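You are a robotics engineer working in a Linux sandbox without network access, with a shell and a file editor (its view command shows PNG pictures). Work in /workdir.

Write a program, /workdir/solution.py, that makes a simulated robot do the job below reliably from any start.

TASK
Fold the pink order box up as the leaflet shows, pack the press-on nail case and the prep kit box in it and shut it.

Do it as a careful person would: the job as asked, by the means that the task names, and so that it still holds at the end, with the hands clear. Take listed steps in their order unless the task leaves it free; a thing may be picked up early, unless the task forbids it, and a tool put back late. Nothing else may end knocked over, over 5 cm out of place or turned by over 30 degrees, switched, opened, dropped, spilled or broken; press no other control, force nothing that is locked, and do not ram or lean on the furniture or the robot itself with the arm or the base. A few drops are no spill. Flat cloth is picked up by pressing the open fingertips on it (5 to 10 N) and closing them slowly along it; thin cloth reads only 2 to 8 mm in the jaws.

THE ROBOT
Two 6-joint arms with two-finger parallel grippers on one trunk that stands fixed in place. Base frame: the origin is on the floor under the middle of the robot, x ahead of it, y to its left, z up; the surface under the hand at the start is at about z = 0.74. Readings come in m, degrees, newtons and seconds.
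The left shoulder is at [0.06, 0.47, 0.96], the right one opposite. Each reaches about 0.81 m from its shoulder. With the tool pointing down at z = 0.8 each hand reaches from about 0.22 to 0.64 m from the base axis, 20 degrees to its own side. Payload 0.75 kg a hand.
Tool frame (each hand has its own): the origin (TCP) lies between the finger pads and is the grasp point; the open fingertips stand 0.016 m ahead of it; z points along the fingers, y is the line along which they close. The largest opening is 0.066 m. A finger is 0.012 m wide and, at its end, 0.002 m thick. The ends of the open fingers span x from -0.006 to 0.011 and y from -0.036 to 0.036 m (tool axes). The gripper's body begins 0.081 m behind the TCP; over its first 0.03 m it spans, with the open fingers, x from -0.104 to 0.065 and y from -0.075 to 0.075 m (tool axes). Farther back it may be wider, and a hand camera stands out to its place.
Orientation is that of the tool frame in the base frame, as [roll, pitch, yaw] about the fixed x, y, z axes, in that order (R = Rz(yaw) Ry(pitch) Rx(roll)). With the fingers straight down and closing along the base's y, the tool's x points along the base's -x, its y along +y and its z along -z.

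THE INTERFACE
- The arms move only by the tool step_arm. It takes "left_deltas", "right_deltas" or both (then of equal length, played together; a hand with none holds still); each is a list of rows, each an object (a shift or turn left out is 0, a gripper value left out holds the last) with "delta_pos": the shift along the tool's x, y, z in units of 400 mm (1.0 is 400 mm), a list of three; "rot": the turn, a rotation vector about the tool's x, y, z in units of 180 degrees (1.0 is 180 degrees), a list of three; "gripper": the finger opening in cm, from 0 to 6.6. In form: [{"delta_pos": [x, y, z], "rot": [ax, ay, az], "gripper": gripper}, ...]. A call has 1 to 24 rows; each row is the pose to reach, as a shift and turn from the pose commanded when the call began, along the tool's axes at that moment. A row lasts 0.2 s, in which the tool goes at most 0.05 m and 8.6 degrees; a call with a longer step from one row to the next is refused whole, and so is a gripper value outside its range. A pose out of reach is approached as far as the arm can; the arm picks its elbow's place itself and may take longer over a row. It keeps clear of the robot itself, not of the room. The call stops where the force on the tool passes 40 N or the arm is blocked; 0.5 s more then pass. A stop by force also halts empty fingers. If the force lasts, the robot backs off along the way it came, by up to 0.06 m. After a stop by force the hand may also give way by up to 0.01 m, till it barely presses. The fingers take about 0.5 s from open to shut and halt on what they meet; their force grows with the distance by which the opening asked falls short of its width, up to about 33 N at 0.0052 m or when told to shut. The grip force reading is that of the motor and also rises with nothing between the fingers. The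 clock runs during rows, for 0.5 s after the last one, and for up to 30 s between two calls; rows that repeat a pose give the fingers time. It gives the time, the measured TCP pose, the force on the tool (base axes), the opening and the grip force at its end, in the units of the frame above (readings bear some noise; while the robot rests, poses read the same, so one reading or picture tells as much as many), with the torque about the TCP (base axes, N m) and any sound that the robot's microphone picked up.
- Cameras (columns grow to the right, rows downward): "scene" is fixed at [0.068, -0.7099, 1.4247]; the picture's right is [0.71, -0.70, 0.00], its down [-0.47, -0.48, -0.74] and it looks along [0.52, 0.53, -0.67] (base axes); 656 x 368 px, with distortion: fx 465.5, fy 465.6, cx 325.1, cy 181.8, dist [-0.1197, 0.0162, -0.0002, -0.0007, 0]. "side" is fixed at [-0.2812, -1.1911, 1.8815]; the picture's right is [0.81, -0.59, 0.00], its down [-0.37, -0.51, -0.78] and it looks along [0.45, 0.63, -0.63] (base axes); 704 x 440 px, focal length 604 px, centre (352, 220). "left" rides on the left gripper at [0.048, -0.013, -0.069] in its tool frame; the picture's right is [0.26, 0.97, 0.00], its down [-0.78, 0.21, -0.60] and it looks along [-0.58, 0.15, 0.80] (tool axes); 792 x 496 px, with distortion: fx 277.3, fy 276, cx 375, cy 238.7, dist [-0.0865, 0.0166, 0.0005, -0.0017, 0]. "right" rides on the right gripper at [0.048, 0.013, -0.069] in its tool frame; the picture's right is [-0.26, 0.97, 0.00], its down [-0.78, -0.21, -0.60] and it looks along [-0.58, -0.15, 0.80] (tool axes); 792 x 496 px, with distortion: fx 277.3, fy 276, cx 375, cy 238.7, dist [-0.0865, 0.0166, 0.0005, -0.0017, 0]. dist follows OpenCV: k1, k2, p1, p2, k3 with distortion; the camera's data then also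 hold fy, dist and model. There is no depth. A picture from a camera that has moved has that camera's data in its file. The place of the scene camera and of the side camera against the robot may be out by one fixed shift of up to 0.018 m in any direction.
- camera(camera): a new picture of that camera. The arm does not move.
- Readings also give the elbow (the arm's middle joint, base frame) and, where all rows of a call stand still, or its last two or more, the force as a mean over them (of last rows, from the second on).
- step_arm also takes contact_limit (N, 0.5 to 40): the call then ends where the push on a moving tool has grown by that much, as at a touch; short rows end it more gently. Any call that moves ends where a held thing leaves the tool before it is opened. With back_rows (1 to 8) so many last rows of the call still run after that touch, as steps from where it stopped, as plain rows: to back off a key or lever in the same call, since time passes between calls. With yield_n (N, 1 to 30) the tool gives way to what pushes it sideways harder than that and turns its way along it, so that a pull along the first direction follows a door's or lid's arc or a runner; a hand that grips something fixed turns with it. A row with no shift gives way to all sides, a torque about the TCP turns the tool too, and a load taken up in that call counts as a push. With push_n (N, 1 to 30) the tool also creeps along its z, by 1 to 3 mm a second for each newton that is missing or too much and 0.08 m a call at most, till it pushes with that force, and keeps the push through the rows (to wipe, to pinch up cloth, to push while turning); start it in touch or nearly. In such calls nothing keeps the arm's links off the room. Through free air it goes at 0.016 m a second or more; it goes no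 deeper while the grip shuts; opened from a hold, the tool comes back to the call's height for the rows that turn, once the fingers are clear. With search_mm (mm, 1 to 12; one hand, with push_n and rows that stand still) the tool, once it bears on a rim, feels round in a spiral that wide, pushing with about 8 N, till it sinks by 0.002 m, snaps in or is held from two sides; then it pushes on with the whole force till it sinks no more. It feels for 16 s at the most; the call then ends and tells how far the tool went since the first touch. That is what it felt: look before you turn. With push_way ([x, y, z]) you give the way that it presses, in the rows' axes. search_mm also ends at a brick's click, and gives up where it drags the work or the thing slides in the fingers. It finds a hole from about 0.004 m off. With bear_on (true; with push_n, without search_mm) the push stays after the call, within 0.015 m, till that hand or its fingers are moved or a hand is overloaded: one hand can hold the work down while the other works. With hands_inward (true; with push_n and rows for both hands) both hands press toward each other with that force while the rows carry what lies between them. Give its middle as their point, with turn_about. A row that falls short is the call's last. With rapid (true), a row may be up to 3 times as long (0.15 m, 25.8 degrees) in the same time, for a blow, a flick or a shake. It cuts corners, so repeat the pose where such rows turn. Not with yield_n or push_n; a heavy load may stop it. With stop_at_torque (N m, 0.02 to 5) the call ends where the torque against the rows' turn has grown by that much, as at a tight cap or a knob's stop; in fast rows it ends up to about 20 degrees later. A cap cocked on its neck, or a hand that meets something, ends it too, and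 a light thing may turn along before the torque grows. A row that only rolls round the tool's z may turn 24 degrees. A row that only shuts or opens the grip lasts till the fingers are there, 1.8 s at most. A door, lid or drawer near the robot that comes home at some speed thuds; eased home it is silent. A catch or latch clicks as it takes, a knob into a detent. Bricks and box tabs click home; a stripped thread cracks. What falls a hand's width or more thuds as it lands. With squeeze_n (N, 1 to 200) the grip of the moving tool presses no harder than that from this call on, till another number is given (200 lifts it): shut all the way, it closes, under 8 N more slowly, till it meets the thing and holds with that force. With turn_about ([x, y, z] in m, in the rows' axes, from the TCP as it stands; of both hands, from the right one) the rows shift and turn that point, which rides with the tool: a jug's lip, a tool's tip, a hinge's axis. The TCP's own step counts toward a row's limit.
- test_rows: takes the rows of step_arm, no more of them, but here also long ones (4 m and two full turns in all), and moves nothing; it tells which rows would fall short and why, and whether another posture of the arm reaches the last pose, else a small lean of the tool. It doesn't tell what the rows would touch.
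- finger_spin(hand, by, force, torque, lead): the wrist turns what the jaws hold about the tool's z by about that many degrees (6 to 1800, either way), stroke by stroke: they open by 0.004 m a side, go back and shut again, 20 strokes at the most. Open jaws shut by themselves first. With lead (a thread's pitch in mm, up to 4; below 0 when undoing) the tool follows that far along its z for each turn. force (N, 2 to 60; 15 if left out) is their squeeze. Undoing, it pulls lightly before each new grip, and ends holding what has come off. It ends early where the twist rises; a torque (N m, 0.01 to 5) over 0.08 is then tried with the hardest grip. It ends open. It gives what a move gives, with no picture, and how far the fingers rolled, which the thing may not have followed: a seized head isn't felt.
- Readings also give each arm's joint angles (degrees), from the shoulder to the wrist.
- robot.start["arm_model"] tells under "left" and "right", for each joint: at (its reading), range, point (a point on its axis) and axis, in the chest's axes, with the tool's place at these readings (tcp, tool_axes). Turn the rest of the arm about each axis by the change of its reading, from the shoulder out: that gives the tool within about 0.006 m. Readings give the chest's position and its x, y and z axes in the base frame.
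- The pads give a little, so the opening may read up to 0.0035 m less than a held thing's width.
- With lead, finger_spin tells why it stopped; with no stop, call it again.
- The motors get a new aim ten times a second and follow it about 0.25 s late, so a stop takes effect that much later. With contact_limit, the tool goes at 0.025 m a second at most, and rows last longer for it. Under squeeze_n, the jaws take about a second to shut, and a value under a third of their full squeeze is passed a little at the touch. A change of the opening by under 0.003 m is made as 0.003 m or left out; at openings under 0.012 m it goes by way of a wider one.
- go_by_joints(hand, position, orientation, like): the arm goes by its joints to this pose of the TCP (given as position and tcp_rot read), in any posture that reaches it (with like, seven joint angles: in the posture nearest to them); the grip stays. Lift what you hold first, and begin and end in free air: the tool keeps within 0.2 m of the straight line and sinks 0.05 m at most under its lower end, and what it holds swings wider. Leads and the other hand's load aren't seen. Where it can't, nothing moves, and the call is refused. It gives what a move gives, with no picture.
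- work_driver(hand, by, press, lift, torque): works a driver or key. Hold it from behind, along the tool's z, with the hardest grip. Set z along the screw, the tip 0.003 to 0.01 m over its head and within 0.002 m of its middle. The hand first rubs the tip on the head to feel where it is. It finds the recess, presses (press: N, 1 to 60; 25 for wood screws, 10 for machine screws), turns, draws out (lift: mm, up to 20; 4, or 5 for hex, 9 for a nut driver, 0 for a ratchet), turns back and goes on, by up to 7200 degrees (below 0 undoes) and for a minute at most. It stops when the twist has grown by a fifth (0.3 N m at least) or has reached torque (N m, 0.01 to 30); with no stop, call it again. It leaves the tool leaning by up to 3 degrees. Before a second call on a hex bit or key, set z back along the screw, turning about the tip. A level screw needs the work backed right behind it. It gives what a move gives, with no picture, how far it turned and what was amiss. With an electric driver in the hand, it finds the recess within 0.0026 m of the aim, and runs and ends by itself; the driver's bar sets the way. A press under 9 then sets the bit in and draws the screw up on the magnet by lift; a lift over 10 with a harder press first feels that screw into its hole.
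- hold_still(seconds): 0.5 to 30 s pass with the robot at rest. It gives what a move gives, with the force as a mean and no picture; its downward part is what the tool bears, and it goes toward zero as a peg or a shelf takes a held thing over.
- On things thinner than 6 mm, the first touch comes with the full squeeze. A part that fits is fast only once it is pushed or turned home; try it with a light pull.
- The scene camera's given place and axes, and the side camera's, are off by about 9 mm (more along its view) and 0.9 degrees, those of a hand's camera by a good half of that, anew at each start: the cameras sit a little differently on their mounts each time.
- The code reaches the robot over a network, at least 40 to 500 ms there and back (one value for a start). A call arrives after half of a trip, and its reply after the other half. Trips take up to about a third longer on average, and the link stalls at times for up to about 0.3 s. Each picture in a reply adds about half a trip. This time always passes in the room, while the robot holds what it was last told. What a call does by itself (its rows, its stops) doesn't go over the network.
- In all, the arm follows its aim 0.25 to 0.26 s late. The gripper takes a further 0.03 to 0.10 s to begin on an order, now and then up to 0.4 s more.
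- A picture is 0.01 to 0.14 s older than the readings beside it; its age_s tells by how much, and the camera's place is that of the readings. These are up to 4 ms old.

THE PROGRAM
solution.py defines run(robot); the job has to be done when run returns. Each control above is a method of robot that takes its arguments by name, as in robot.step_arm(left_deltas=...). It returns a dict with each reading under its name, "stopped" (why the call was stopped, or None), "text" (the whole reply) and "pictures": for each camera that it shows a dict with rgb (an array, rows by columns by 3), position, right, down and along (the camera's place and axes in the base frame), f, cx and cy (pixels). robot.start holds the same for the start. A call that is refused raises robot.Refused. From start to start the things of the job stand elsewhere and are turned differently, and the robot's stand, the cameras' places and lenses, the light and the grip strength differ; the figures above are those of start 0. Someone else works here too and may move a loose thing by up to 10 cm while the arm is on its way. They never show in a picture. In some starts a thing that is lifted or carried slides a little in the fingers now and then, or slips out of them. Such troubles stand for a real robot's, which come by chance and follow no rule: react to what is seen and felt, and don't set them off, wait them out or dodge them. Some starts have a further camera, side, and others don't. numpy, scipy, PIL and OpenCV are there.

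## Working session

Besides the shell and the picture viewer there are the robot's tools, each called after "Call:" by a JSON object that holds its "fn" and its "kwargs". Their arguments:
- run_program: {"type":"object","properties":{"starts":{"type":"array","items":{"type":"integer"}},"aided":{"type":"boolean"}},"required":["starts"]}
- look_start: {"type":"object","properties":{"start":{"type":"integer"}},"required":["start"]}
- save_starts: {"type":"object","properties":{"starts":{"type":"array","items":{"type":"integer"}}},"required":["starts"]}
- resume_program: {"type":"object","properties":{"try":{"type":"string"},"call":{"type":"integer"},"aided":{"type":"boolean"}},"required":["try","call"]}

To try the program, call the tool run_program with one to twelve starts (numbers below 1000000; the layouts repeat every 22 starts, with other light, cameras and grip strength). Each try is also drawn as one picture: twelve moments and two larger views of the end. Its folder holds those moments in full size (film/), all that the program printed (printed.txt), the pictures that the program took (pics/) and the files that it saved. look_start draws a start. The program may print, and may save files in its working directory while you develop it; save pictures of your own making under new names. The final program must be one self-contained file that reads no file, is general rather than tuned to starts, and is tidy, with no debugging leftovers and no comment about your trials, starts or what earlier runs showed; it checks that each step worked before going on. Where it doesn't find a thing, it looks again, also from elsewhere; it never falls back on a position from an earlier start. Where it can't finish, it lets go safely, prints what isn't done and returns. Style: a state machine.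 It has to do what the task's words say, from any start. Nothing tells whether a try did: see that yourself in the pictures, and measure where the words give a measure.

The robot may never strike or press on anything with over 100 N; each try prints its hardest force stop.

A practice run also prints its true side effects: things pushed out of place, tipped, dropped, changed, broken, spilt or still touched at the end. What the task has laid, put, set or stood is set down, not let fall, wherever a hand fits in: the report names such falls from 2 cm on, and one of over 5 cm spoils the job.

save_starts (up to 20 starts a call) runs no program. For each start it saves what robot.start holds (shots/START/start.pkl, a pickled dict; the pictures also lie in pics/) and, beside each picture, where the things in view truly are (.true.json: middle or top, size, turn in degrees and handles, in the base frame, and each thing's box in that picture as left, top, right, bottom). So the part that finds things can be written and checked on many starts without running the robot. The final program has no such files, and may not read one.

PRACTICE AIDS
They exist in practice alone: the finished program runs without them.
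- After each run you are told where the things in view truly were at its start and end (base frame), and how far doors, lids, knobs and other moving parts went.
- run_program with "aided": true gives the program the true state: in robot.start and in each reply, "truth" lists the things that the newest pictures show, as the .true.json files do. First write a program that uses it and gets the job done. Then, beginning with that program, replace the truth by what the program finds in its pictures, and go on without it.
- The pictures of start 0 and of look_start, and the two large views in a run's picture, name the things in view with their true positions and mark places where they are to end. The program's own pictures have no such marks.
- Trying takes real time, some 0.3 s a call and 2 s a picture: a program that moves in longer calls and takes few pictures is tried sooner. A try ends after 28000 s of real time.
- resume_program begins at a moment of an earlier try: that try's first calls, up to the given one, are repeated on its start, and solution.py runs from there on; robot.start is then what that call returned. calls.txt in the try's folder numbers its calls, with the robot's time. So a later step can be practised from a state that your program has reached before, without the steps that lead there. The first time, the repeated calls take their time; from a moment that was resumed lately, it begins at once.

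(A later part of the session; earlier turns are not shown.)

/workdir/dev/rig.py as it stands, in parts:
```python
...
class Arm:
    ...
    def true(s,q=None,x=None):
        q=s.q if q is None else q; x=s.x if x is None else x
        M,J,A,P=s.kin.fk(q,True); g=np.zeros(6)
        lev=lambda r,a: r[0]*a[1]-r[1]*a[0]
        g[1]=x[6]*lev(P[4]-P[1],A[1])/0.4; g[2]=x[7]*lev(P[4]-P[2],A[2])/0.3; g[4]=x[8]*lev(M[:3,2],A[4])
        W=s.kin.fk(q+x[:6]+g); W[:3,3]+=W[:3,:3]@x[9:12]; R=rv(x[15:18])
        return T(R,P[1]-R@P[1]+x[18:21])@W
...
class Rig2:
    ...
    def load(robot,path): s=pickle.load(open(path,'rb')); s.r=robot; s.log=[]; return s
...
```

View /workdir/runs/053_start16/film.png

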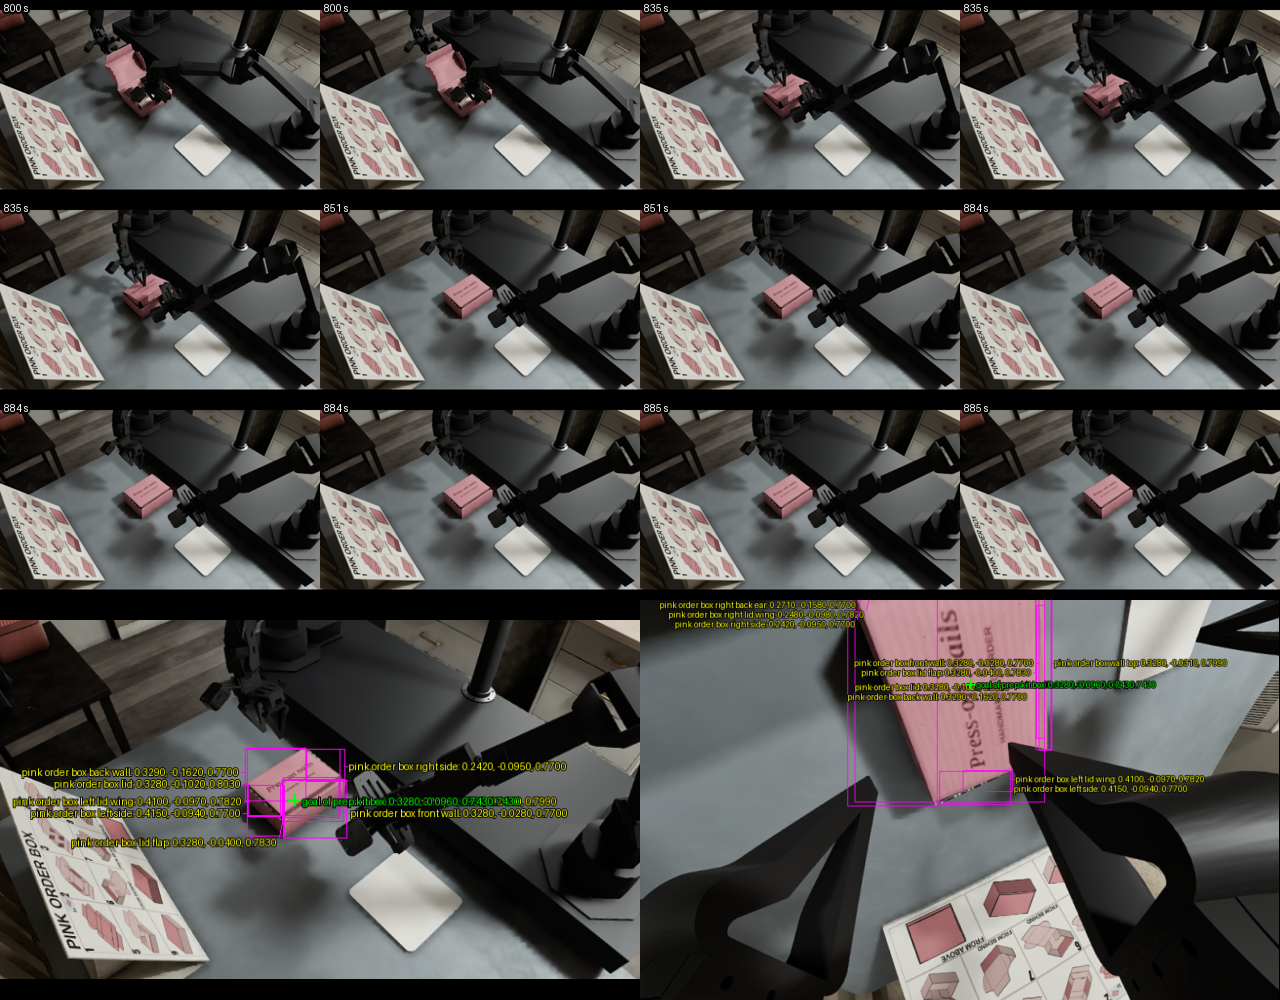

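```bash
cd /workdir; cat dev/lib.py dev/cam.py dev/blank.py dev/fing.py; cat runs/006_start16/solution.py; cat runs/034_start16/solution.py runs/041_start16/solution.py runs/048_start16/solution.py
```

```text
import numpy as np, pickle, time
from scipy.spatial.transform import Rotation as Rot
def rpy(a): return Rot.from_euler('xyz',a,degrees=True).as_matrix()
def rv(v): return Rot.from_rotvec(v).as_matrix()
def logR(R): return Rot.from_matrix(R).as_rotvec()
def unit(v): v=np.array(v,float); return v/np.linalg.norm(v)
def T(R=None,p=None):
    M=np.eye(4)
    if R is not None: M[:3,:3]=R
    if p is not None: M[:3,3]=p
    return M
def inv(M): return T(M[:3,:3].T,-M[:3,:3].T@M[:3,3])
def toolR(z,x):
    z=unit(z); x=np.array(x,float); x=unit(x-z*(x@z)); return np.column_stack([x,np.cross(z,x),z])
def Rz(d): return rv([0,0,np.radians(d)])
def Ry(d): return rv([0,np.radians(d),0])
def Rx(d): return rv([np.radians(d),0,0])
DOWN=toolR([0,0,-1],[-1,0,0])
IDX=[0,1,3,4,5,6]
def skew(a): return np.array([[0,-a[2],a[1]],[a[2],0,-a[0]],[-a[1],a[0],0]])
class Kin:
    def __init__(s,start,side):
        m=start['arm_model'][side]
        C=T(np.array(start['chest axes']).T,start['chest position'])
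        s.at=np.radians(np.array(m['at'])[IDX]); s.rng=np.radians(np.array(m['range'])[IDX])
        s.pt=[C[:3,:3]@m['point'][i]+C[:3,3] for i in IDX]
        s.ax=[unit(C[:3,:3]@m['axis'][i]) for i in IDX]
        s.K=[skew(a) for a in s.ax]; s.K2=[k@k for k in s.K]
        s.M=C@T(Rot.from_matrix(np.array(m['tool_axes']).T).as_matrix(),m['tcp'])
    def fk(s,q,jac=False):
        R=np.eye(3);p=np.zeros(3);A=[];P=[]
        for i in range(6):
            A.append(R@s.ax[i]);P.append(R@s.pt[i]+p)
            d=q[i]-s.at[i]; r=np.eye(3)+np.sin(d)*s.K[i]+(1-np.cos(d))*s.K2[i]
            p=p+R@(s.pt[i]-r@s.pt[i]); R=R@r
        M=T(R,p)@s.M
        if not jac: return M
        A=np.array(A);P=np.array(P)
        return M,np.vstack([np.cross(A,M[:3,3]-P).T,A.T]),A,P
    def ik(s,G,q):
        q=np.array(q,float)
        for _ in range(60):
            M,J,_,_=s.fk(q,True)
            e=np.r_[G[:3,3]-M[:3,3],logR(G[:3,:3]@M[:3,:3].T)]
            if np.abs(e).max()<1e-6: break
            d=J.T@np.linalg.solve(J@J.T+1e-5*np.eye(6),e)
            q+=d*min(1,0.3/np.abs(d).max())
        return q,np.abs(e).max()
def interp(A,B,f):
    return T(A[:3,:3]@rv(logR(A[:3,:3].T@B[:3,:3])*f),A[:3,3]+(B[:3,3]-A[:3,3])*f)
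def dist(A,B): return np.linalg.norm(A[:3,3]-B[:3,3]),np.degrees(np.linalg.norm(logR(A[:3,:3].T@B[:3,:3])))
class Rig:
    def __init__(s,robot):
        s.r=robot; s.last=robot.start; s.log=[]
        s.cmd={h:s.pose(h) for h in('left','right')}
        s.kin={h:Kin(robot.start,h) for h in('left','right')} if 'arm_model' in robot.start else None
        s.log.append(('start',{k:v for k,v in robot.start.items()},None))
    def pose(s,h): return T(rpy(s.last[h+'_tcp_rot']),s.last[h+'_position'])
    def q(s,h): return np.radians(np.array(s.last[h+'_joint angles'])[IDX])
    def rows(s,paths,grip={},**kw):
        n=max(len(p) for p in paths.values())
        for a in range(0,n,24):
            args={}
            for h,p in paths.items():
                p=(list(p)+[p[-1]]*n)[:n][a:a+24]; I=inv(s.cmd[h]); R=[]
                for G in p:
                    D=I@G; row={'delta_pos':(D[:3,3]/0.4).tolist(),'rot':(logR(D[:3,:3])/np.pi).tolist()}
                    if h in grip: row['gripper']=grip[h]*100
                    R.append(row)
                args[h+'_deltas']=R; s.cmd[h]=p[-1].copy()
            s.last=s.r.step_arm(**args,**kw)
            s.log.append(('move',s.last,{h:c.copy() for h,c in s.cmd.items()}))
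            if s.last['stopped']: print('STOP',s.last['stopped']); return False
        return True
    def line(s,A,B,dp=0.03,dr=7):
        d,r=dist(A,B); n=max(1,int(np.ceil(max(d/dp,r/dr))))
        return [interp(A,B,(i+1)/n) for i in range(n)]
    def go(s,left=None,right=None,dp=0.03,dr=7,grip={},hold=0,**kw):
        P={}
        for h,G in(('left',left),('right',right)):
            if G is None: continue
            if not isinstance(G,list): G=[G]
            A=s.cmd[h];P[h]=[]
            for B in G: P[h]+=s.line(A,B,dp,dr);A=B
            P[h]+=[A]*hold
        return s.rows(P,grip,**kw)
    def pic(s,c):
        r=s.r.camera(camera=c); s.log.append(('pic',r,dict(cam=c,last=s.last))); return r
    def save(s): pickle.dump(s.log,open('log.pkl','wb'))
import numpy as np,cv2
from lib import *
class Cam:
    def __init__(s,p):
        s.rgb=p['rgb']; s.K=np.array([[p['f'],0,p['cx']],[0,p.get('fy',p['f']),p['cy']],[0,0,1.]]); s.d=np.array(p.get('dist',np.zeros(5)),float)
        s.M=T(Rot.from_matrix(np.column_stack([p['right'],p['down'],p['along']])).as_matrix(),p['position'])
    def proj(s,P,M=None):
        M=s.M if M is None else M
        X=(np.atleast_2d(P)-M[:3,3])@M[:3,:3]; z=np.maximum(X[:,2],1e-4); x=X[:,0]/z;y=X[:,1]/z; r2=x*x+y*y
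        k1,k2,p1,p2,k3=s.d; g=1+k1*r2+k2*r2*r2+k3*r2**3
        return np.c_[s.K[0,0]*(x*g+2*p1*x*y+p2*(r2+2*x*x))+s.K[0,2],s.K[1,1]*(y*g+p1*(r2+2*y*y)+2*p2*x*y)+s.K[1,2]]
    def rays(s,px):
        n=cv2.undistortPointsIter(np.array(px,float).reshape(-1,1,2),s.K,s.d,None,None,(3,50,1e-9)).reshape(-1,2); return np.c_[n,np.ones(len(n))]
    def ortho(s,B,ur,vr,res,z=0.0,M=None):
        u=np.arange(ur[0],ur[1],res);v=np.arange(vr[1],vr[0],-res)
        U,V=np.meshgrid(u,v); P=np.c_[U.ravel(),V.ravel(),np.full(U.size,z)]@B[:3,:3].T+B[:3,3]
        px=s.proj(P,M).astype(np.float32)
        return cv2.remap(s.rgb,px[:,0].reshape(U.shape),px[:,1].reshape(U.shape),cv2.INTER_CUBIC)
from cam import *
from scipy.ndimage import map_coordinates as mc, gaussian_filter as gf
TH=0.0025
# half outline (v>0), mm, from the front end to the lid flap
HALF=np.array([(-186,0),(-186,32),(-189,33),(-189,64),(-186,65),(-186,82),(-124,84.5),(-124,89),(-122.7,90.5),(-122.7,132.8),(-104,142.3),(-63.3,142.3),(-63.3,144),(63.3,144),(63.3,142.3),(104,142.3),(122.7,132.8),(122.7,90),(124,86),(131.5,83),(134,94),(140,102),(158,117.5),(184,131),(222,131),(238,83),(247,82),(247,76),(294.5,66),(294.5,0)],float)
def model(half=HALF,step=0.006):
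    P=[];N=[];K=[];ID=[]
    for sg in(1,-1):
        h=half*[1,sg]/1000
        for i in range(len(h)-1):
            a,b=h[i],h[i+1];L=np.linalg.norm(b-a)
            if L<0.012: continue
            t=(b-a)/L;n=np.array([-t[1],t[0]])*sg
            for f in np.linspace(0.003/L,1-0.003/L,int(L/step)+1):
                P.append(np.r_[a+(b-a)*f,0]);N.append(np.r_[n,0]);K.append(0);ID.append(i)
    cre=[((-66.7,-80),(-66.7,80)),((66.7,-80),(66.7,80)),((123.7,-76),(123.7,76)),((246.9,-70),(246.9,70))]
    for sg in(1,-1): cre+=[((-58,86.5*sg),(58,86.5*sg)),((-63.3,95*sg),(-63.3,138*sg)),((63.3,95*sg),(63.3,138*sg)),((135,82*sg),(228,82*sg))]
    for j,(a,b) in enumerate(cre):
        a=np.array(a)/1000;b=np.array(b)/1000;L=np.linalg.norm(b-a);t=(b-a)/L
        for f in np.linspace(0,1,int(L/step)+1): P.append(np.r_[a+(b-a)*f,TH]);N.append([t[1],-t[0],0]);K.append(1);ID.append(100+j)
    return np.array(P),np.array(N),np.array(K),np.array(ID)
def fit(c,M,mod=None,ranges=(30,30,20,12,8,5,4,4),verbose=False):
    """M: camera pose in the blank's frame"""
    P0,N,K,ID=mod or model()
    f=c.rgb.astype(float); D=gf(f[...,0]-f[...,1],0.6); Lm=gf(f.mean(2),0.6); H,W=D.shape
    pink=(D/(3*Lm+20))
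    for rg in ranges:
        P=P0.copy(); away=((M[:3,3]-P)*N).sum(1)<0; P[(K==0)&away,2]=TH
        X=(P-M[:3,3])@M[:3,:3]; ok=(X[:,2]>0.02)&(np.hypot(X[:,0],X[:,1])<1.9*X[:,2])
        px=c.proj(P,M); t=c.proj(P+np.cross([0,0,1],N)*1e-3,M)-px; n=np.c_[t[:,1],-t[:,0]]; n/=np.linalg.norm(n,axis=1)[:,None]+1e-12
        dn=c.proj(P+N*1e-3,M)-px; sc=(dn*n).sum(1); n*=np.sign(sc)[:,None]; sc=np.abs(sc)
        ok&=(px[:,0]>4)&(px[:,0]<W-5)&(px[:,1]>4)&(px[:,1]<H-5)
        s=np.arange(-rg-4,rg+4.01,0.5); S=px[:,None]+n[:,None]*s[None,:,None]
        g=lambda I:mc(I,[S[...,1],S[...,0]],order=1,mode='nearest')
        d=g(D);l=g(Lm);pk=g(pink)
        e0=(d[:,6:-10]-d[:,10:-6])*(pk[:,2:-14]>0.07)*(pk[:,16:]<0.05)*(l[:,16:]>32)
        e1=((l[:,2:-14]+l[:,14:-2])/2-l[:,8:-8])*(pk[:,0:-16]>0.07)*(pk[:,16:]>0.07)*(pk[:,8:-8]>0.09)*3
        e=np.where(K[:,None]==0,e0,e1); j=np.clip(e.argmax(1),1,e.shape[1]-2); I=np.arange(len(j))
        a,b,cc=e[I,j-1],e[I,j],e[I,j+1]; off=s[8:-8][j]+0.25*np.clip((a-cc)/(a-2*b+cc-1e-9),-1,1)
        good=ok&(b>9)&((K==0)|(rg<=12))
        if good.sum()<15: return M,None
        tgt=px+n*off[:,None]
        for it in range(4):
            p0=c.proj(P[good],M); r=((tgt[good]-p0)*n[good]).sum(1)
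            J=np.stack([((c.proj(P[good],M@T(rv(dx[3:]),dx[:3]))-p0)*n[good]).sum(1)/1e-5 for dx in np.eye(6)*1e-5],1)
            w=1/(1+(r/max(rg/5,0.7))**2)
            dx=np.linalg.solve(J.T@(J*w[:,None])+np.diag([1e4]*3+[1e3]*3)*(rg/10)**2,J.T@(w*r)); M=M@T(rv(dx[3:]),dx[:3])
    return M,dict(H=J.T@(J*w[:,None]),n=int(good.sum()),nok=int(ok.sum()),rms=float(np.median(np.abs(r))),res=r/sc[good],ID=ID[good],P=P[good],px=tgt[good],all=px[ok],sc=sc[good],away=away[good])
from cam import *
from scipy.ndimage import map_coordinates as mc, gaussian_filter as gf
FP=np.array([8.3,-1.35,-0.44,1.8,0.207,0.415,0.35,0.094])
def finger_pts(w,fp=FP):
    xa,xb,yi,yo,sa,so,sb,si=fp; P=[];D=[];S=[]
    for sg in(1,-1):
        m=np.array([1,sg,1.])
        A=np.array([xa,w*500+yi,16]);Bp=np.array([xb,w*500+yi,16]);Ao=np.array([xa,w*500+yo,16])
        for a,d,ts,s in((A,Bp-A,np.linspace(.2,.8,8),1),(Ao,np.array([sa,so,-1]),np.linspace(2,22,8),-1),(Bp,np.array([-sb,si,-1]),np.linspace(2,22,8),1)):
            for t in ts: P.append((a+d*t)*m/1000);D.append(unit(d*m));S.append(s*sg)
    return np.array(P),np.array(D),np.array(S)
def finger_fit(c,C,w,fp=FP):
    """C: nominal camera pose in the tool frame"""
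    L=np.log(gf(c.rgb.astype(float).mean(2),0.7)+15); Lin=gf(c.rgb.astype(float).mean(2),0.5)
    P,D,S=finger_pts(w,fp)
    def geo(C):
        px=c.proj(P,C); t=c.proj(P+D*1e-4,C)-px; t/=np.linalg.norm(t,axis=1)[:,None]
        return px,np.c_[t[:,1],-t[:,0]]*-S[:,None]
    g=lambda I,X:mc(I,[X[...,1],X[...,0]],order=1,mode='nearest')
    px,n=geo(C)
    J=np.stack([(c.proj(P,T(None,d)@C)-px)/1e-4 for d in np.eye(3)*1e-4],-1)
    G=np.array(np.meshgrid(*[np.arange(-10,10.1,0.8)/1000]*3)).reshape(3,-1).T
    X=px[None]+np.einsum('pij,gj->gpi',J,G)
    sc=np.clip(g(L,X+2*n)-g(L,X-2*n),-0.2,0.7).mean(1); C=T(None,G[sc.argmax()])@C
    for it in range(4):
        px,n=geo(C); s=np.arange(-5,5.01,0.25); v=g(Lin,px[:,None]+n[:,None]*s[None,:,None])
        e=v[:,8:]-v[:,:-8]; j=np.clip(e.argmax(1),1,e.shape[1]-2);I=np.arange(len(j)); a,b,cc=e[I,j-1],e[I,j],e[I,j+1]
        r=s[4:-4][j]+0.125*np.clip((a-cc)/(a-2*b+cc-1e-9),-1,1); ok=b>15
        A=np.einsum('pij,pi->pj',J,n); wt=ok/(1+(r/0.8)**2)
        dx=np.linalg.solve(A.T@(A*wt[:,None])+1e4*np.eye(3),A.T@(wt*r)); C=T(None,dx)@C
    return C,dict(ok=ok,r=r,px=px+n*r[:,None],n=n,score=sc.max())
import sys; sys.path.insert(0,'/workdir/dev')
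from rig import *
def run(robot):
    g=Rig2(robot); tp=np.load('/workdir/dev/true_poses.npy')[16]
    g.B=T(Rz(np.degrees(tp[2])),[tp[0],tp[1],0.74])
    try:
        g.go(left=at([0,0.25,0.25],ori(-90,10,-90)),right=at([0,-0.25,0.25],ori(90,10,90)))
        for h,sg in(('left',1),('right',-1)):
            for p,t,sp in(([0.03,0.06,0.16],10,90),([0.0,0.04,0.05],40,90),([0.0,0.08,0.05],30,20),([0.05,0.14,0.03],40,90),([0,0.25,0.2],10,90)):
                g.go(**{h:at(np.array(p)*[1,sg,1],ori(-90*sg,t,-sp*sg))},hold=1); print(g.err(h),np.degrees(g.arm[h].q-g.arm[h].qd),g.arm[h].sg); g.calib(h)
        g.ckpt('cal')
        RL=ori(-90,35,-90); RR=ori(90,40,90); y=-0.02
        g.go(left=at([0,0.03,0.02],RL),right=at([0,-0.16,0.02],RR,y),grip={'left':0,'right':0.04},hold=1); g.say('L','left'); g.say('R','right',y)
        for z in (0.0,-0.005,-0.010):
            g.go(left=at([0,0.03,z+0.0025],RL),right=at([0,-0.16,z*0.5],RR,y),dp=0.005,hold=1); g.say('L','left'); g.say('R','right',y)
        g.ckpt('down')
        for v in (-0.150,-0.144,-0.138,-0.132):
            g.go(right=at([0,v,-0.005],RR,y),dp=0.004,hold=1); g.say('R','right',y)
        g.pic('right'); g.ckpt('push')
        for v,z in ((-0.132,0.003),(-0.132,0.008),(-0.130,0.015),(-0.125,0.02)):
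            g.go(right=at([0,v,z],RR,y),dp=0.004,hold=1); g.say('R','right',y)
        g.pic('right'); g.pic('left'); g.ckpt('end')
    finally: g.save()
import sys; sys.path.insert(0,'/workdir/dev')
from steps import *
def run(robot):
    g=Rig2.load(robot,'/workdir/runs/025_start16/state_62.pkl')
    try:
        refold(g,1); park(g,1); drag(g,-1,(0.075,0.04)); park(g,-1); hold(g,1,0,0.012,17,150); refold(g,-1); park(g,-1); g.ckpt('sides')
        park(g,1,0.1); tb(g); hold(g,1,-0.095,0.012,18,150); ear(g,-1,1); park(g,-1); park(g,1)
        tb(g); hold(g,-1,-0.095,-0.012,18,150); ear(g,1,1); park(g,1); park(g,-1,0.1)
        tb(g); hold(g,-1,0.13,-0.012,20,150,az=70); ear(g,1,-1); park(g,1); park(g,-1)
        tb(g); hold(g,1,0.13,0.012,20,150,az=70); ear(g,-1,-1); park(g,-1); park(g,1); g.ckpt('ears')
        carry(g,-1,0.345,-0.07,-90); away(g,-1); g.pic('side'); g.ckpt('turned')
        front1(g); g.ckpt('ready'); front2(g)
    finally: g.save()
import sys; sys.path.insert(0,'/workdir/dev')
from steps import *
def run(robot):
    g=Rig2.load(robot,'/workdir/runs/036_start16/state_183.pkl')
    try:
        L=lambda u,z,t=0:at([u/1000,0,z/1000],O(1,t,90,0)); g.skip=('front','top','inner','back','lid','flap'); A=g.arm['left']
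        g.go(left=L(-63.3,25),grip={'left':0.025},hold=2); g.go(left=L(-63.3,20),hold=1)
        g.go(left=L(-63.3,20),grip={'left':0},hold=5,squeeze_n=200,free=False)
        g.go(left=[(L(-63.3,19),[0,0,-15]),(L(-63.3,13),[0,0,-20])],dp=0.002,hold=1,free=False); print(angs(g,*FW),snd(g),[k for k in g.last if 'hear' in k])
        G=inv(g.B)@A.true(); g.go(left=(G,[0,0,-8]),free=False); see(g); g.ckpt('clicked')
        z0=chain_lift(g,-1,'flap',(294.5,0),(-1,0),180,BW,lambda a:bw(a,0.5*a,0),amax=20); g.ckpt('lifted'); see(g); print(g.truth())
    finally: g.save()
import sys; sys.path.insert(0,'/workdir/dev')
from steps import *
def run(robot):
    g=Rig2.load(robot,'/workdir/runs/041_start16/state_190.pkl')
    g.ang=dict(sideL=90,sideR=90,fearL=90,fearR=90,bearL=84,bearR=84,front=90,top=90,inner=90)
    try:
        tb(g); back1(g,fmax=100,fr=56); turn_back(g); see(g)
        wing(g,1,amax=155); wing(g,-1,amax=157); need(g,'left lid wing',85); need(g,'right lid wing',85); away(g,-1,y=0.3,z=0.92); see(g); g.ckpt('wings')
        pack(g,'press-on nail case',-0.019,16); pack(g,'prep kit box',0.031,-6); g.ckpt('packed')
        grab_front(g); turn(g,0.33,-0.10,-90); raise2(g); need(g,'back wall',35); see(g); g.ckpt('raised')
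        close(g); see(g)
    finally: g.save()
```

```bash
cd /workdir; python3 - <<'EOF'
import json,glob,os
for k in range(22):
    fs=glob.glob(f'shots/{k}/**/*.true.json',recursive=True)
    T={}
    for f in fs:
        d=json.load(open(f)); d=d if isinstance(d,list) else d.get('things',d)
        for t in d: T[t['name']]=t
    o=[]
    for n in('pink order box','press-on nail case','prep kit box'):
        t=T.get(n); o.append(f"{t['centre'][0]:.3f},{t['centre'][1]:.3f},{t['yaw']:.0f}" if t else '-')
    print(k,len(fs),*o,[ (n,T[n]['centre']) for n in T if not n.startswith(('pink','press','prep'))])
EOF
cat runs/034_start16/printed.txt | cut -c1-220
```

```text
0 4 0.440,-0.261,-95 0.387,0.040,-87 0.461,0.040,-95 [('order board', [0.425, 0.04, 0.743])]
1 4 0.360,-0.262,-93 0.287,0.040,-87 0.361,0.040,-95 [('order board', [0.325, 0.04, 0.743])]
2 4 0.389,-0.212,-97 0.337,0.090,-87 0.411,0.090,-95 []
3 4 0.338,-0.107,-92 0.287,0.190,-87 0.361,0.190,-95 [('order board', [0.325, 0.19, 0.743])]
4 4 0.350,-0.142,-89 0.287,0.140,-87 0.361,0.140,-95 [('order board', [0.325, 0.14, 0.743])]
5 4 0.335,-0.162,-85 0.287,0.140,-87 0.361,0.140,-95 [('order board', [0.325, 0.14, 0.743])]
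6 4 0.369,-0.259,-84 0.287,0.040,-87 0.361,0.040,-95 [('order board', [0.325, 0.04, 0.743])]
7 4 0.401,-0.261,-86 0.337,0.040,-87 0.411,0.040,-95 [('order board', [0.375, 0.04, 0.743])]
8 4 0.370,-0.149,-89 0.287,0.140,-87 0.361,0.140,-95 [('order board', [0.325, 0.14, 0.743])]
9 4 0.357,-0.250,-95 0.287,0.040,-87 0.361,0.040,-95 [('order board', [0.325, 0.04, 0.743])]
10 4 0.344,-0.152,-89 0.287,0.140,-87 0.361,0.140,-95 [('order board', [0.325, 0.14, 0.743])]
11 4 0.381,-0.145,-92 0.287,0.140,-87 0.361,0.140,-95 [('order board', [0.325, 0.14, 0.743])]
12 4 0.358,-0.155,-87 0.287,0.140,-87 0.361,0.140,-95 [('order board', [0.325, 0.14, 0.743])]
13 4 0.344,-0.156,-87 0.287,0.140,-87 0.361,0.140,-95 [('order board', [0.325, 0.14, 0.743])]
14 4 0.324,-0.212,-96 0.287,0.090,-87 0.361,0.090,-95 [('order board', [0.325, 0.09, 0.743])]
15 4 0.290,-0.211,-95 0.285,0.096,-86 0.359,0.098,-94 [('order board', [0.323, 0.097, 0.743])]
16 4 0.321,-0.055,-88 0.287,0.240,-87 0.361,0.240,-95 []
17 4 0.412,-0.200,-95 0.337,0.090,-87 0.411,0.090,-95 [('order board', [0.375, 0.09, 0.743])]
18 4 0.345,-0.159,-86 0.287,0.140,-87 0.361,0.140,-95 [('order board', [0.325, 0.14, 0.743])]
19 4 0.343,-0.155,-86 0.287,0.140,-87 0.361,0.140,-95 []
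20 4 0.387,-0.202,-90 0.337,0.090,-87 0.411,0.090,-95 [('order board', [0.375, 0.09, 0.743])]
21 4 0.353,-0.160,-98 0.287,0.140,-87 0.361,0.140,-95 [('order board', [0.325, 0.14, 0.743])]
refold 148/-28 box[1, -3, 1] y-89.0 t0 lbe=-30 lfe=-30 ls=92 rs=83
drag [62. 35.] box[0, 0, 1] y-90.0 t0 lbe=-30 lfe=-30 ls=91 rs=83 [ 8.5 -8.7  5.9]
hold tip [-0.6 12.3  5.4] err [-0.6  0.3  0.5] F [-0.1 -1.4 15.1] box[-1, -3, 1] y-90.0 t0 lbe=-30 lfe=-30 ls=91 rs=83
refold 146/-22 box[1, 4, 1] y-89.0 t0 lbe=-30 lfe=-30 ls=91 rbe=-17 rfe=-17 rs=88
ckpt sides 76 t 250.9
hold tip [-93.9  12.8   6.1] err [1.1 0.8 1.1] F [ 3.3 -4.6 14.1] box[0, 0, 2] y-90.0 t0 lbe=-30 lfe=-30 ls=91 rbe=-17 rfe=-17 rs=88
ear box[-1, -1, 2] y-90.0 t0 lbe=-30 lfe=-30 ls=91 rbe=84 rfe=-17 rs=89
hold tip [-94.2 -11.2   6.3] err [0.8 0.8 1.3] F [ 5.2 10.1 12.3] box[-1, 0, 2] y-90.0 t0 lbe=-30 lfe=-30 ls=91 rbe=84 rfe=-17 rs=89
ear box[0, 0, 2] y-91.0 t0 lbe=84 lfe=-30 ls=89 rbe=84 rfe=-17 rs=89
hold tip [129.3 -10.5   5.6] err [-0.7  1.5  0.5] F [12.6  9.8 14.5] box[0, 0, 2] y-90.0 t0 lbe=84 lfe=-30 ls=89 rbe=84 rs=89
ear box[0, 0, 2] y-90.0 t0 bw=-1 fw=1 l=1 lbe=84 lfe=84 ls=87 rbe=84 rs=89
hold tip [129.2  11.3   4.8] err [-0.8 -0.7 -0.3] F [ 14.8 -15.5  13.6] box[-1, 0, 2] y-91.0 t0 bw=-1 lbe=84 lfe=84 ls=87 rbe=84 rfe=-17 rs=89
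ear box[0, 0, 2] y-91.0 t0 bw=-1 fw=1 l=1 lbe=84 lfe=84 rbe=84 rfe=84 rs=85
ckpt ears 131 t 444.4
carried box[0, -2, 2] y-180.0 t0 lbe=84 lfe=84 ls=87 rbe=84 rfe=84 rs=84
ckpt turned 139 t 469.1
hold tip [33.9 -0.5  5.4] err [ 0.9 -0.5  0.6] F [ 3.7  3.9 15.8] box[0, 0, 1] y-180.0 t0 lbe=84 lfe=84 ls=87 rbe=84 rfe=84 rs=84
-7.7 z1.5 1.0 z1.6| 8/6/6 15/11/10 19/12/11 24/12/11 rest 5/-1/-0 box[0, 0, 1] y-180.0
[-3.3  1.8 -1.9] box[0, 0, 1] y-180.0 t0 fw=90 iw=9 lbe=84 lfe=90 ls=86 rbe=84 rfe=91 rs=84 wt=11
[-2.4  2.3  0.5] box[0, 0, 1] y-180.0 t0 fw=91 iw=13 lbe=84 lfe=98 ls=86 rbe=84 rfe=95 rs=84 wt=49
[-0.5  2.9  5.9] box[0, 0, 1] y-180.0 t0 fw=91 iw=27 lbe=84 lfe=99 ls=85 rbe=84 rfe=98 rs=85 wt=66
rest box[0, 0, 1] y-180.0 t0 fw=40 iw=11 lbe=84 lfe=87 ls=86 rbe=84 rfe=86 rs=86 wt=31
hold tip [103.    0.2   6.1] err [-2.   0.2  0.9] F [ 4.5  3.2 19.4] box[0, 0, 1] y-180.0 t0 fw=40 iw=11 lbe=84 lfe=87 ls=86 rbe=84 rfe=86 wt=31
ckpt ready 160 t 521.8
[-2.1  0.7 -4. ] 0.066 89/44/14/90/90/86/86 []
[-1.8  1.  -3.4] 0.06 91/57/19/93/94/86/86 []
[-0.7  1.5  0.1] 0.0529 91/69/25/94/95/87/87 []
[-0.2  1.8  2. ] 0.0471 91/77/32/95/95/88/88 []
[0.5 1.9 1.5] 0.0403 90/97/31/93/93/90/90 []
STOP stopped in row 4 (left hand): the held thing left the tool; the commanded pose is now the measured one
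[0. 0. 0.] 0.0269 90/98/52/92/92/90/90 []
[2.9 2.9 6.4] 0.02 89/97/63/90/90/90/90 []
[5.4 2.5 8.6] 0.0191 89/96/65/90/90/90/90 []
box[1, 1, 1] y-180.0 t0 fw=89 iw=66 lbe=84 lfe=90 ls=90 rbe=84 rfe=90 rs=90 wt=95 []
ckpt squeezed 170 t 542.5
box[1, 1, 1] y-180.0 t0 fw=89 iw=60 lbe=84 lfe=90 ls=90 rbe=84 rfe=90 rs=90 wt=96 []
```

```bash
cd /workdir; for k in 035 036 037 038 039 040; do echo "== $k"; cat runs/${k}_start16/solution.py | sed -n 4,30p | cut -c1-330; cat runs/${k}_start16/printed.txt | cut -c1-160; done; cat runs/041_start16/printed.txt | cut -c1-200
```

```text
== 035
    g=Rig2.load(robot,'/workdir/runs/034_start16/state_160.pkl')
    try:
        front2(g)
    finally: g.save()
[-2.4  0.3 -4.4] 0.066 0.1 19.4 89/44/14/90/90/86/86 []
[-2.3  1.1 -3.3] 0.06 0.0 18.8 91/57/19/93/94/86/86 []
[-1.1  1.3 -0.3] 0.0531 0.2 18.9 91/70/24/94/95/87/87 []
[-1.1  1.7  0.6] 0.0471 0.0 19.4 90/93/33/93/93/90/90 []
STOP stopped in row 4 (left hand): the held thing left the tool; the commanded pose is now the measured one
[0. 0. 0.] 0.0386 0.6 6.0 90/97/52/90/90/90/90 []
[ 1.1  0.4 -0.2] 0.0285 1.6 3.5 89/97/64/90/90/90/90 []
[ 2.  -1.7  0.9] 0.0237 10.8 2.2 89/87/77/90/90/90/90 []
[-0.3 -0.4 -0.2] 0.0085 16.4 2.9 90/71/109/90/90/90/90 []
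box[0, 0, 1] y-180.0 t0 fw=90 iw=109 lbe=84 lfe=90 ls=90 rbe=84 rfe=90 rs=90 wt=71 []
ckpt squeezed 170 t 543.8
box[0, 0, 1] y-180.0 t0 fw=90 iw=109 lbe=84 lfe=90 ls=90 rbe=84 rfe=90 rs=90 wt=70 []
== 036
    g=Rig2.load(robot,'/workdir/runs/035_start16/state_170.pkl')
    g.ang=dict(sideL=90,sideR=90,fearL=90,fearR=90,bearL=84,bearR=84,front=90,top=90,inner=90)
    try:
        L=lambda u,z,t,w:at([u/1000,0,z/1000],O(1,t,90,0),w/2000); g.skip=('front','top','inner','back','lid','flap')
        g.go(left=L(-68,6,0,9),grip={'left':0.025},hold=2); g.go(left=L(-68,80,0,9)); print(angs(g,*FW),snd(g))
        g.go(left=[L(-62.5,80,0,0),L(-62.5,68,0,0)],grip={'left':0},hold=3)
        for F in(6,14,22):
            g.go(left=(L(-62.5,60,0,0),[0,0,-F]),dp=0.004,hold=2,free=False); print(F,1000*g.tip('left'),angs(g,*FW),snd(g))
        g.go(left=L(-63.3,75,0,0)); print(angs(g,*FW),snd(g))
        g.go(left=L(-63.3,75,0,0),grip={'left':0.025},hold=2); g.go(left=L(-63.3,25,0,0),hold=1)
        g.go(left=L(-63.3,25,0,0),grip={'left':0},hold=4,free=False); g.go(left=(L(-63.3,25,0,0),[0,0,-8]),free=False); print(angs(g,*FW),g.arm['left'].w)
        G=g.arm['right'].goal(); g.go(right=[T(None,[0,-0.01,0.05])@G],box=False); g.pic('side'); g.ckpt('front held')
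        z0=chain_lift(g,-1,'flap',(294.5,0),(-1,0),180,BW,lambda a:bw(a,0.4*a,0),amax=20); print(g.truth()); g.ckpt('lifted')
    finally: g.save()
90/70/109 []
6 [-64.3  -0.7  62.4] 90/70/109 []
14 [-63.7  -0.9  62.4] 90/69/109 []
22 [-63.7  -0.9  62.5] 90/69/109 []
90/70/108 []
90/70/110 0.0085
ckpt front held 183 t 563.4
Traceback (most recent call last):
  File "solution.py", line 16, in run
    z0=chain_lift(g,-1,'flap',(294.5,0),(-1,0),180,BW,lambda a:bw(a,0.4*a,0),amax=20); print(g.truth()); g.ckpt('lifted')
  File "/workdir/dev/steps.py", line 155, in chain_lift
    g.go(**{h:[W(a) for a in np.linspace(a0,a1,4)[1:]*amax]},dp=0.004,free=False); o.append(angs(g,*names))
                                                                                            ~~~~^^^^^^^^^^
  File "/workdir/dev/steps.py", line 129, in angs
    def angs(g,*n): return '/'.join(f'{angle(g,k):.0f}' for k in n) if g.r else ''
                           ~~~~~~~~^^^^^^^^^^^^^^^^^^^^^^^^^^^^^^^^
  File "/workdir/dev/steps.py", line 129, in <genexpr>
    def angs(g,*n): return '/'.join(f'{angle(g,k):.0f}' for k in n) if g.r else ''
                                       ~~~~~^^^^^
  File "/workdir/dev/steps.py", line 15, in angle
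    def angle(g,n): return [t['now'] for t in g.last['truth'] if t['name'].endswith(n)][0]
                           ~~~~~~~~~~~~~~~~~~~~~~~~~~~~~~~~~~~~~~~~~~~~~~~~~~~~~~~~~~~~^^^
IndexError: list index out of range
== 037
    g=Rig2.load(robot,'/workdir/runs/036_start16/state_183.pkl')
    try:
        L=lambda u,z,t,w:at([u/1000,0,z/1000],O(1,t,90,0),w/2000); g.skip=('front','top','inner')
        g.go(left=L(-63.3,25,0,0),grip={'left':0.025},hold=2); g.go(left=[L(-63.3,85,0,0),L(-200,120,20,0)]); print(angs(g,*FW),snd(g))
        for u,v,z,t in((-20,0.0,25,15),(-25,0.03,20,15)):
            g.go(right=[at([0.05,0,0.12],O(-1,t,180,180)),at([u/1000,v,0.08],O(-1,t,180,180)),at([u/1000,v,z/1000],O(-1,t,180,180))],grip={'right':0.06},hold=2); g.pic('right')
        print([ (t['name'][15:],t.get('now'),t['centre'],t.get('handles')) for t in g.tr if 'wall' in t['name']])
    finally: g.save()
90/70/nan []
[('inner wall', 108.9, [0.343, -0.01, 0.773], [[0.343, -0.01, 0.753]]), ('front wall', 89.8, [0.343, -0.002, 0.77], None), ('wall top', 69.6, [0.343, -0.006, 0.
== 038
    g=Rig2.load(robot,'/workdir/runs/036_start16/state_183.pkl')
    try:
        L=lambda u,z,t,w:at([u/1000,0,z/1000],O(1,t,90,0),w/2000); g.skip=('front','top','inner','sideR')
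        g.go(left=L(-63.3,25,0,0),grip={'left':0.025},hold=2); g.go(left=[L(-63.3,85,0,0),L(-200,120,20,0)]); g.pic('side'); g.pic('scene')
        S='sideR'; F=frames({S:90})[S]; R=toolR([0,0,-1],[-1,0,0]); P=lambda dz:at(pt({S:90},S,0,-(86.5+30))+[0,0,dz],R)
        g.go(right=[P(0.08),P(0)],grip={'right':0.025},hold=1); g.go(right=P(0),grip={'right':0.0},hold=4,squeeze_n=30,free=False); print(angs(g,*FW))
        g.go(right=P(0.03),hold=2); wait(g,3); print(angs(g,*FW),g.truth())
        g.go(left=[at([-0.14,0.0,0.08],O(1,55,0,0)),at([-0.11,0.0,0.028],O(1,64,0,0))],grip={'left':0.066},hold=1); g.pic('left'); print(angs(g,*FW))
    finally: g.save()
89.8/69.6/108.8
89.8/69.6/108.5 box[-1, -1, 27] y180.0 t2 bw=-1 fw=90 iw=108 lbe=84 ls=90 rbe=84 rs=88 wt=70
89.8/69.7/108.1
== 039
    g=Rig2.load(robot,'/workdir/runs/036_start16/state_183.pkl')
    try:
        L=lambda u,z,t,w:at([u/1000,0,z/1000],O(1,t,90,0),w/2000); g.skip=('front','top','inner','sideR')
        g.go(left=L(-63.3,25,0,0),grip={'left':0.025},hold=2); g.go(left=[L(-63.3,85,0,0),L(-200,120,20,0)]); g.pic('side'); g.pic('scene')
        L=lambda u,z,v=0:at([u/1000,v,z/1000],O(1,3,0,0))
        g.go(left=[L(-61,90),L(-61,68)],grip={'left':0},hold=2)
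        for F in(8,16,24,32):
            g.go(left=(L(-61,60),[0,0,-F]),dp=0.004,hold=2,free=False); print(F,1000*g.tip('left'),g.arm['left'].F,angs(g,*FW),snd(g))
        wait(g,2); print(angs(g,*FW),snd(g))
        g.go(left=L(-61,75)); print(angs(g,*FW),snd(g)); wait(g,10); print(angs(g,*FW),snd(g))
    finally: g.save()
8 [-61.6  -1.4  63.3] [-1.2  3.3 16.2] 90.0/69.7/108.7 []
16 [-61.   -1.3  63.3] [ 0.9 -1.2 27.4] 90.4/69.2/109.1 []
24 [-61.2  -1.3  63.3] [ 5.3 -8.8 34.4] 90.4/69.4/108.9 []
STOP stopped in row 4 (left hand): the force on the tool passed its limit at 43 N (the readings are from after the stop); the commanded pose is now the measured
32 [-61.7  -0.9  63.3] [-1.5  3.4  0.1] 89.8/69.8/108.4 ['stops so far: 1, the hardest at 43 N']
89.8/69.8/108.4 ['stops so far: 1, the hardest at 43 N']
89.8/69.8/108.4 ['stops so far: 1, the hardest at 43 N']
89.8/69.8/108.4 ['stops so far: 1, the hardest at 43 N']
== 040
    g=Rig2.load(robot,'/workdir/runs/036_start16/state_183.pkl')
    try:
        L=lambda u,z,t=0:at([u/1000,0,z/1000],O(1,t,90,0)); g.skip=('front','top','inner','sideR'); A=g.arm['left']
        def rep(t): print(t,1000*g.tip('left'),A.F,A.w,g.last['left_grasp_force'],angs(g,*FW,'left front ear','right front ear'),snd(g))
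        g.pic('scene'); g.go(left=L(-63.3,25),grip={'left':0.025},hold=2); g.go(left=L(-63.3,16),hold=1)
        g.go(left=L(-63.3,16),grip={'left':0},hold=5,squeeze_n=200,free=False); rep('shut'); wait(g,2); rep('wait')
        for z,F in((16,10),(13,18),(10,20),(7,20)):
            g.go(left=(L(-63.3,z),[0,0,-F]),dp=0.002,hold=1,free=False); rep(F)
        g.go(left=L(-63.3,16),free=False); g.go(left=L(-63.3,16),grip={'left':0},hold=4,squeeze_n=8,free=False); rep('8N')
        for z,F in((16,10),(12,15),(7,15)):
            g.go(left=(L(-63.3,z),[0,0,-F]),dp=0.002,hold=1,free=False); rep(F)
        g.go(left=(L(-63.3,10),[0,0,-5]),grip={'left':0.025},hold=3,free=False); rep('open')
    finally: g.save()
shut [-64.2   1.6  17.1] [ 2.3 -3.4  5.6] 0.0085 21.0 90.0/70.3/109.8/nan/nan []
wait [-64.2   1.6  17.1] [ 1.8 -4.2  6.1] 0.0085 21.1 90.0/70.3/109.8/nan/nan []
10 [-64.2   1.7  17.2] [-2.8  7.2 14.8] 0.0085 20.5 90.0/70.9/109.2/nan/nan []
18 [-64.3   1.8  16.5] [ 4.7 -6.1 23.4] 0.0085 21.0 89.9/76.6/103.7/nan/nan []
20 [-64.3   1.6  14. ] [-0.5  0.5 25.3] 0.0085 21.4 90.0/80.6/99.8/nan/nan ['heard: click, click']
20 [-64.3   1.5  14. ] [-1.2  3.  27.3] 0.0085 21.3 90.0/80.6/99.8/nan/nan []
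8N [-63.3   2.2  16.7] [ 0.6  0.2 -3.5] 0.0087 9.3 89.7/80.6/99.8/nan/nan []
10 [-65.3   0.8  12.3] [ 3.5 -6.5 10.8] 0.009 7.3 89.7/80.6/99.8/nan/nan []
15 [-66.6  -1.1   4.1] [  6.9 -11.4  16.9] 0.0092 8.6 89.7/80.9/99.5/nan/nan []
15 [-66.6  -1.1   4.1] [ 2.3 -3.4 17.9] 0.0092 8.1 89.7/80.9/99.5/nan/nan []
open [-67.9  -0.1   4.5] [ 3.5 -5.2 -3.2] 0.0251 0.2 89.6/80.7/98.4/nan/nan []
90/80/100 click, click ['heard']
ckpt clicked 190 t 572.8
-6.9 z1.1 4.6 z3.5| -0/0/-0 -0/0/-0 -0/0/-0 -0/0/-0 rest -0/0/-0 box[-2, 1, 2] y180.0
ckpt lifted 198 t 592.8
box[-2, 1, 2] y180.0 t0 fw=90 iw=100 lbe=84 ls=90 rbe=84 rs=90 wt=80
```

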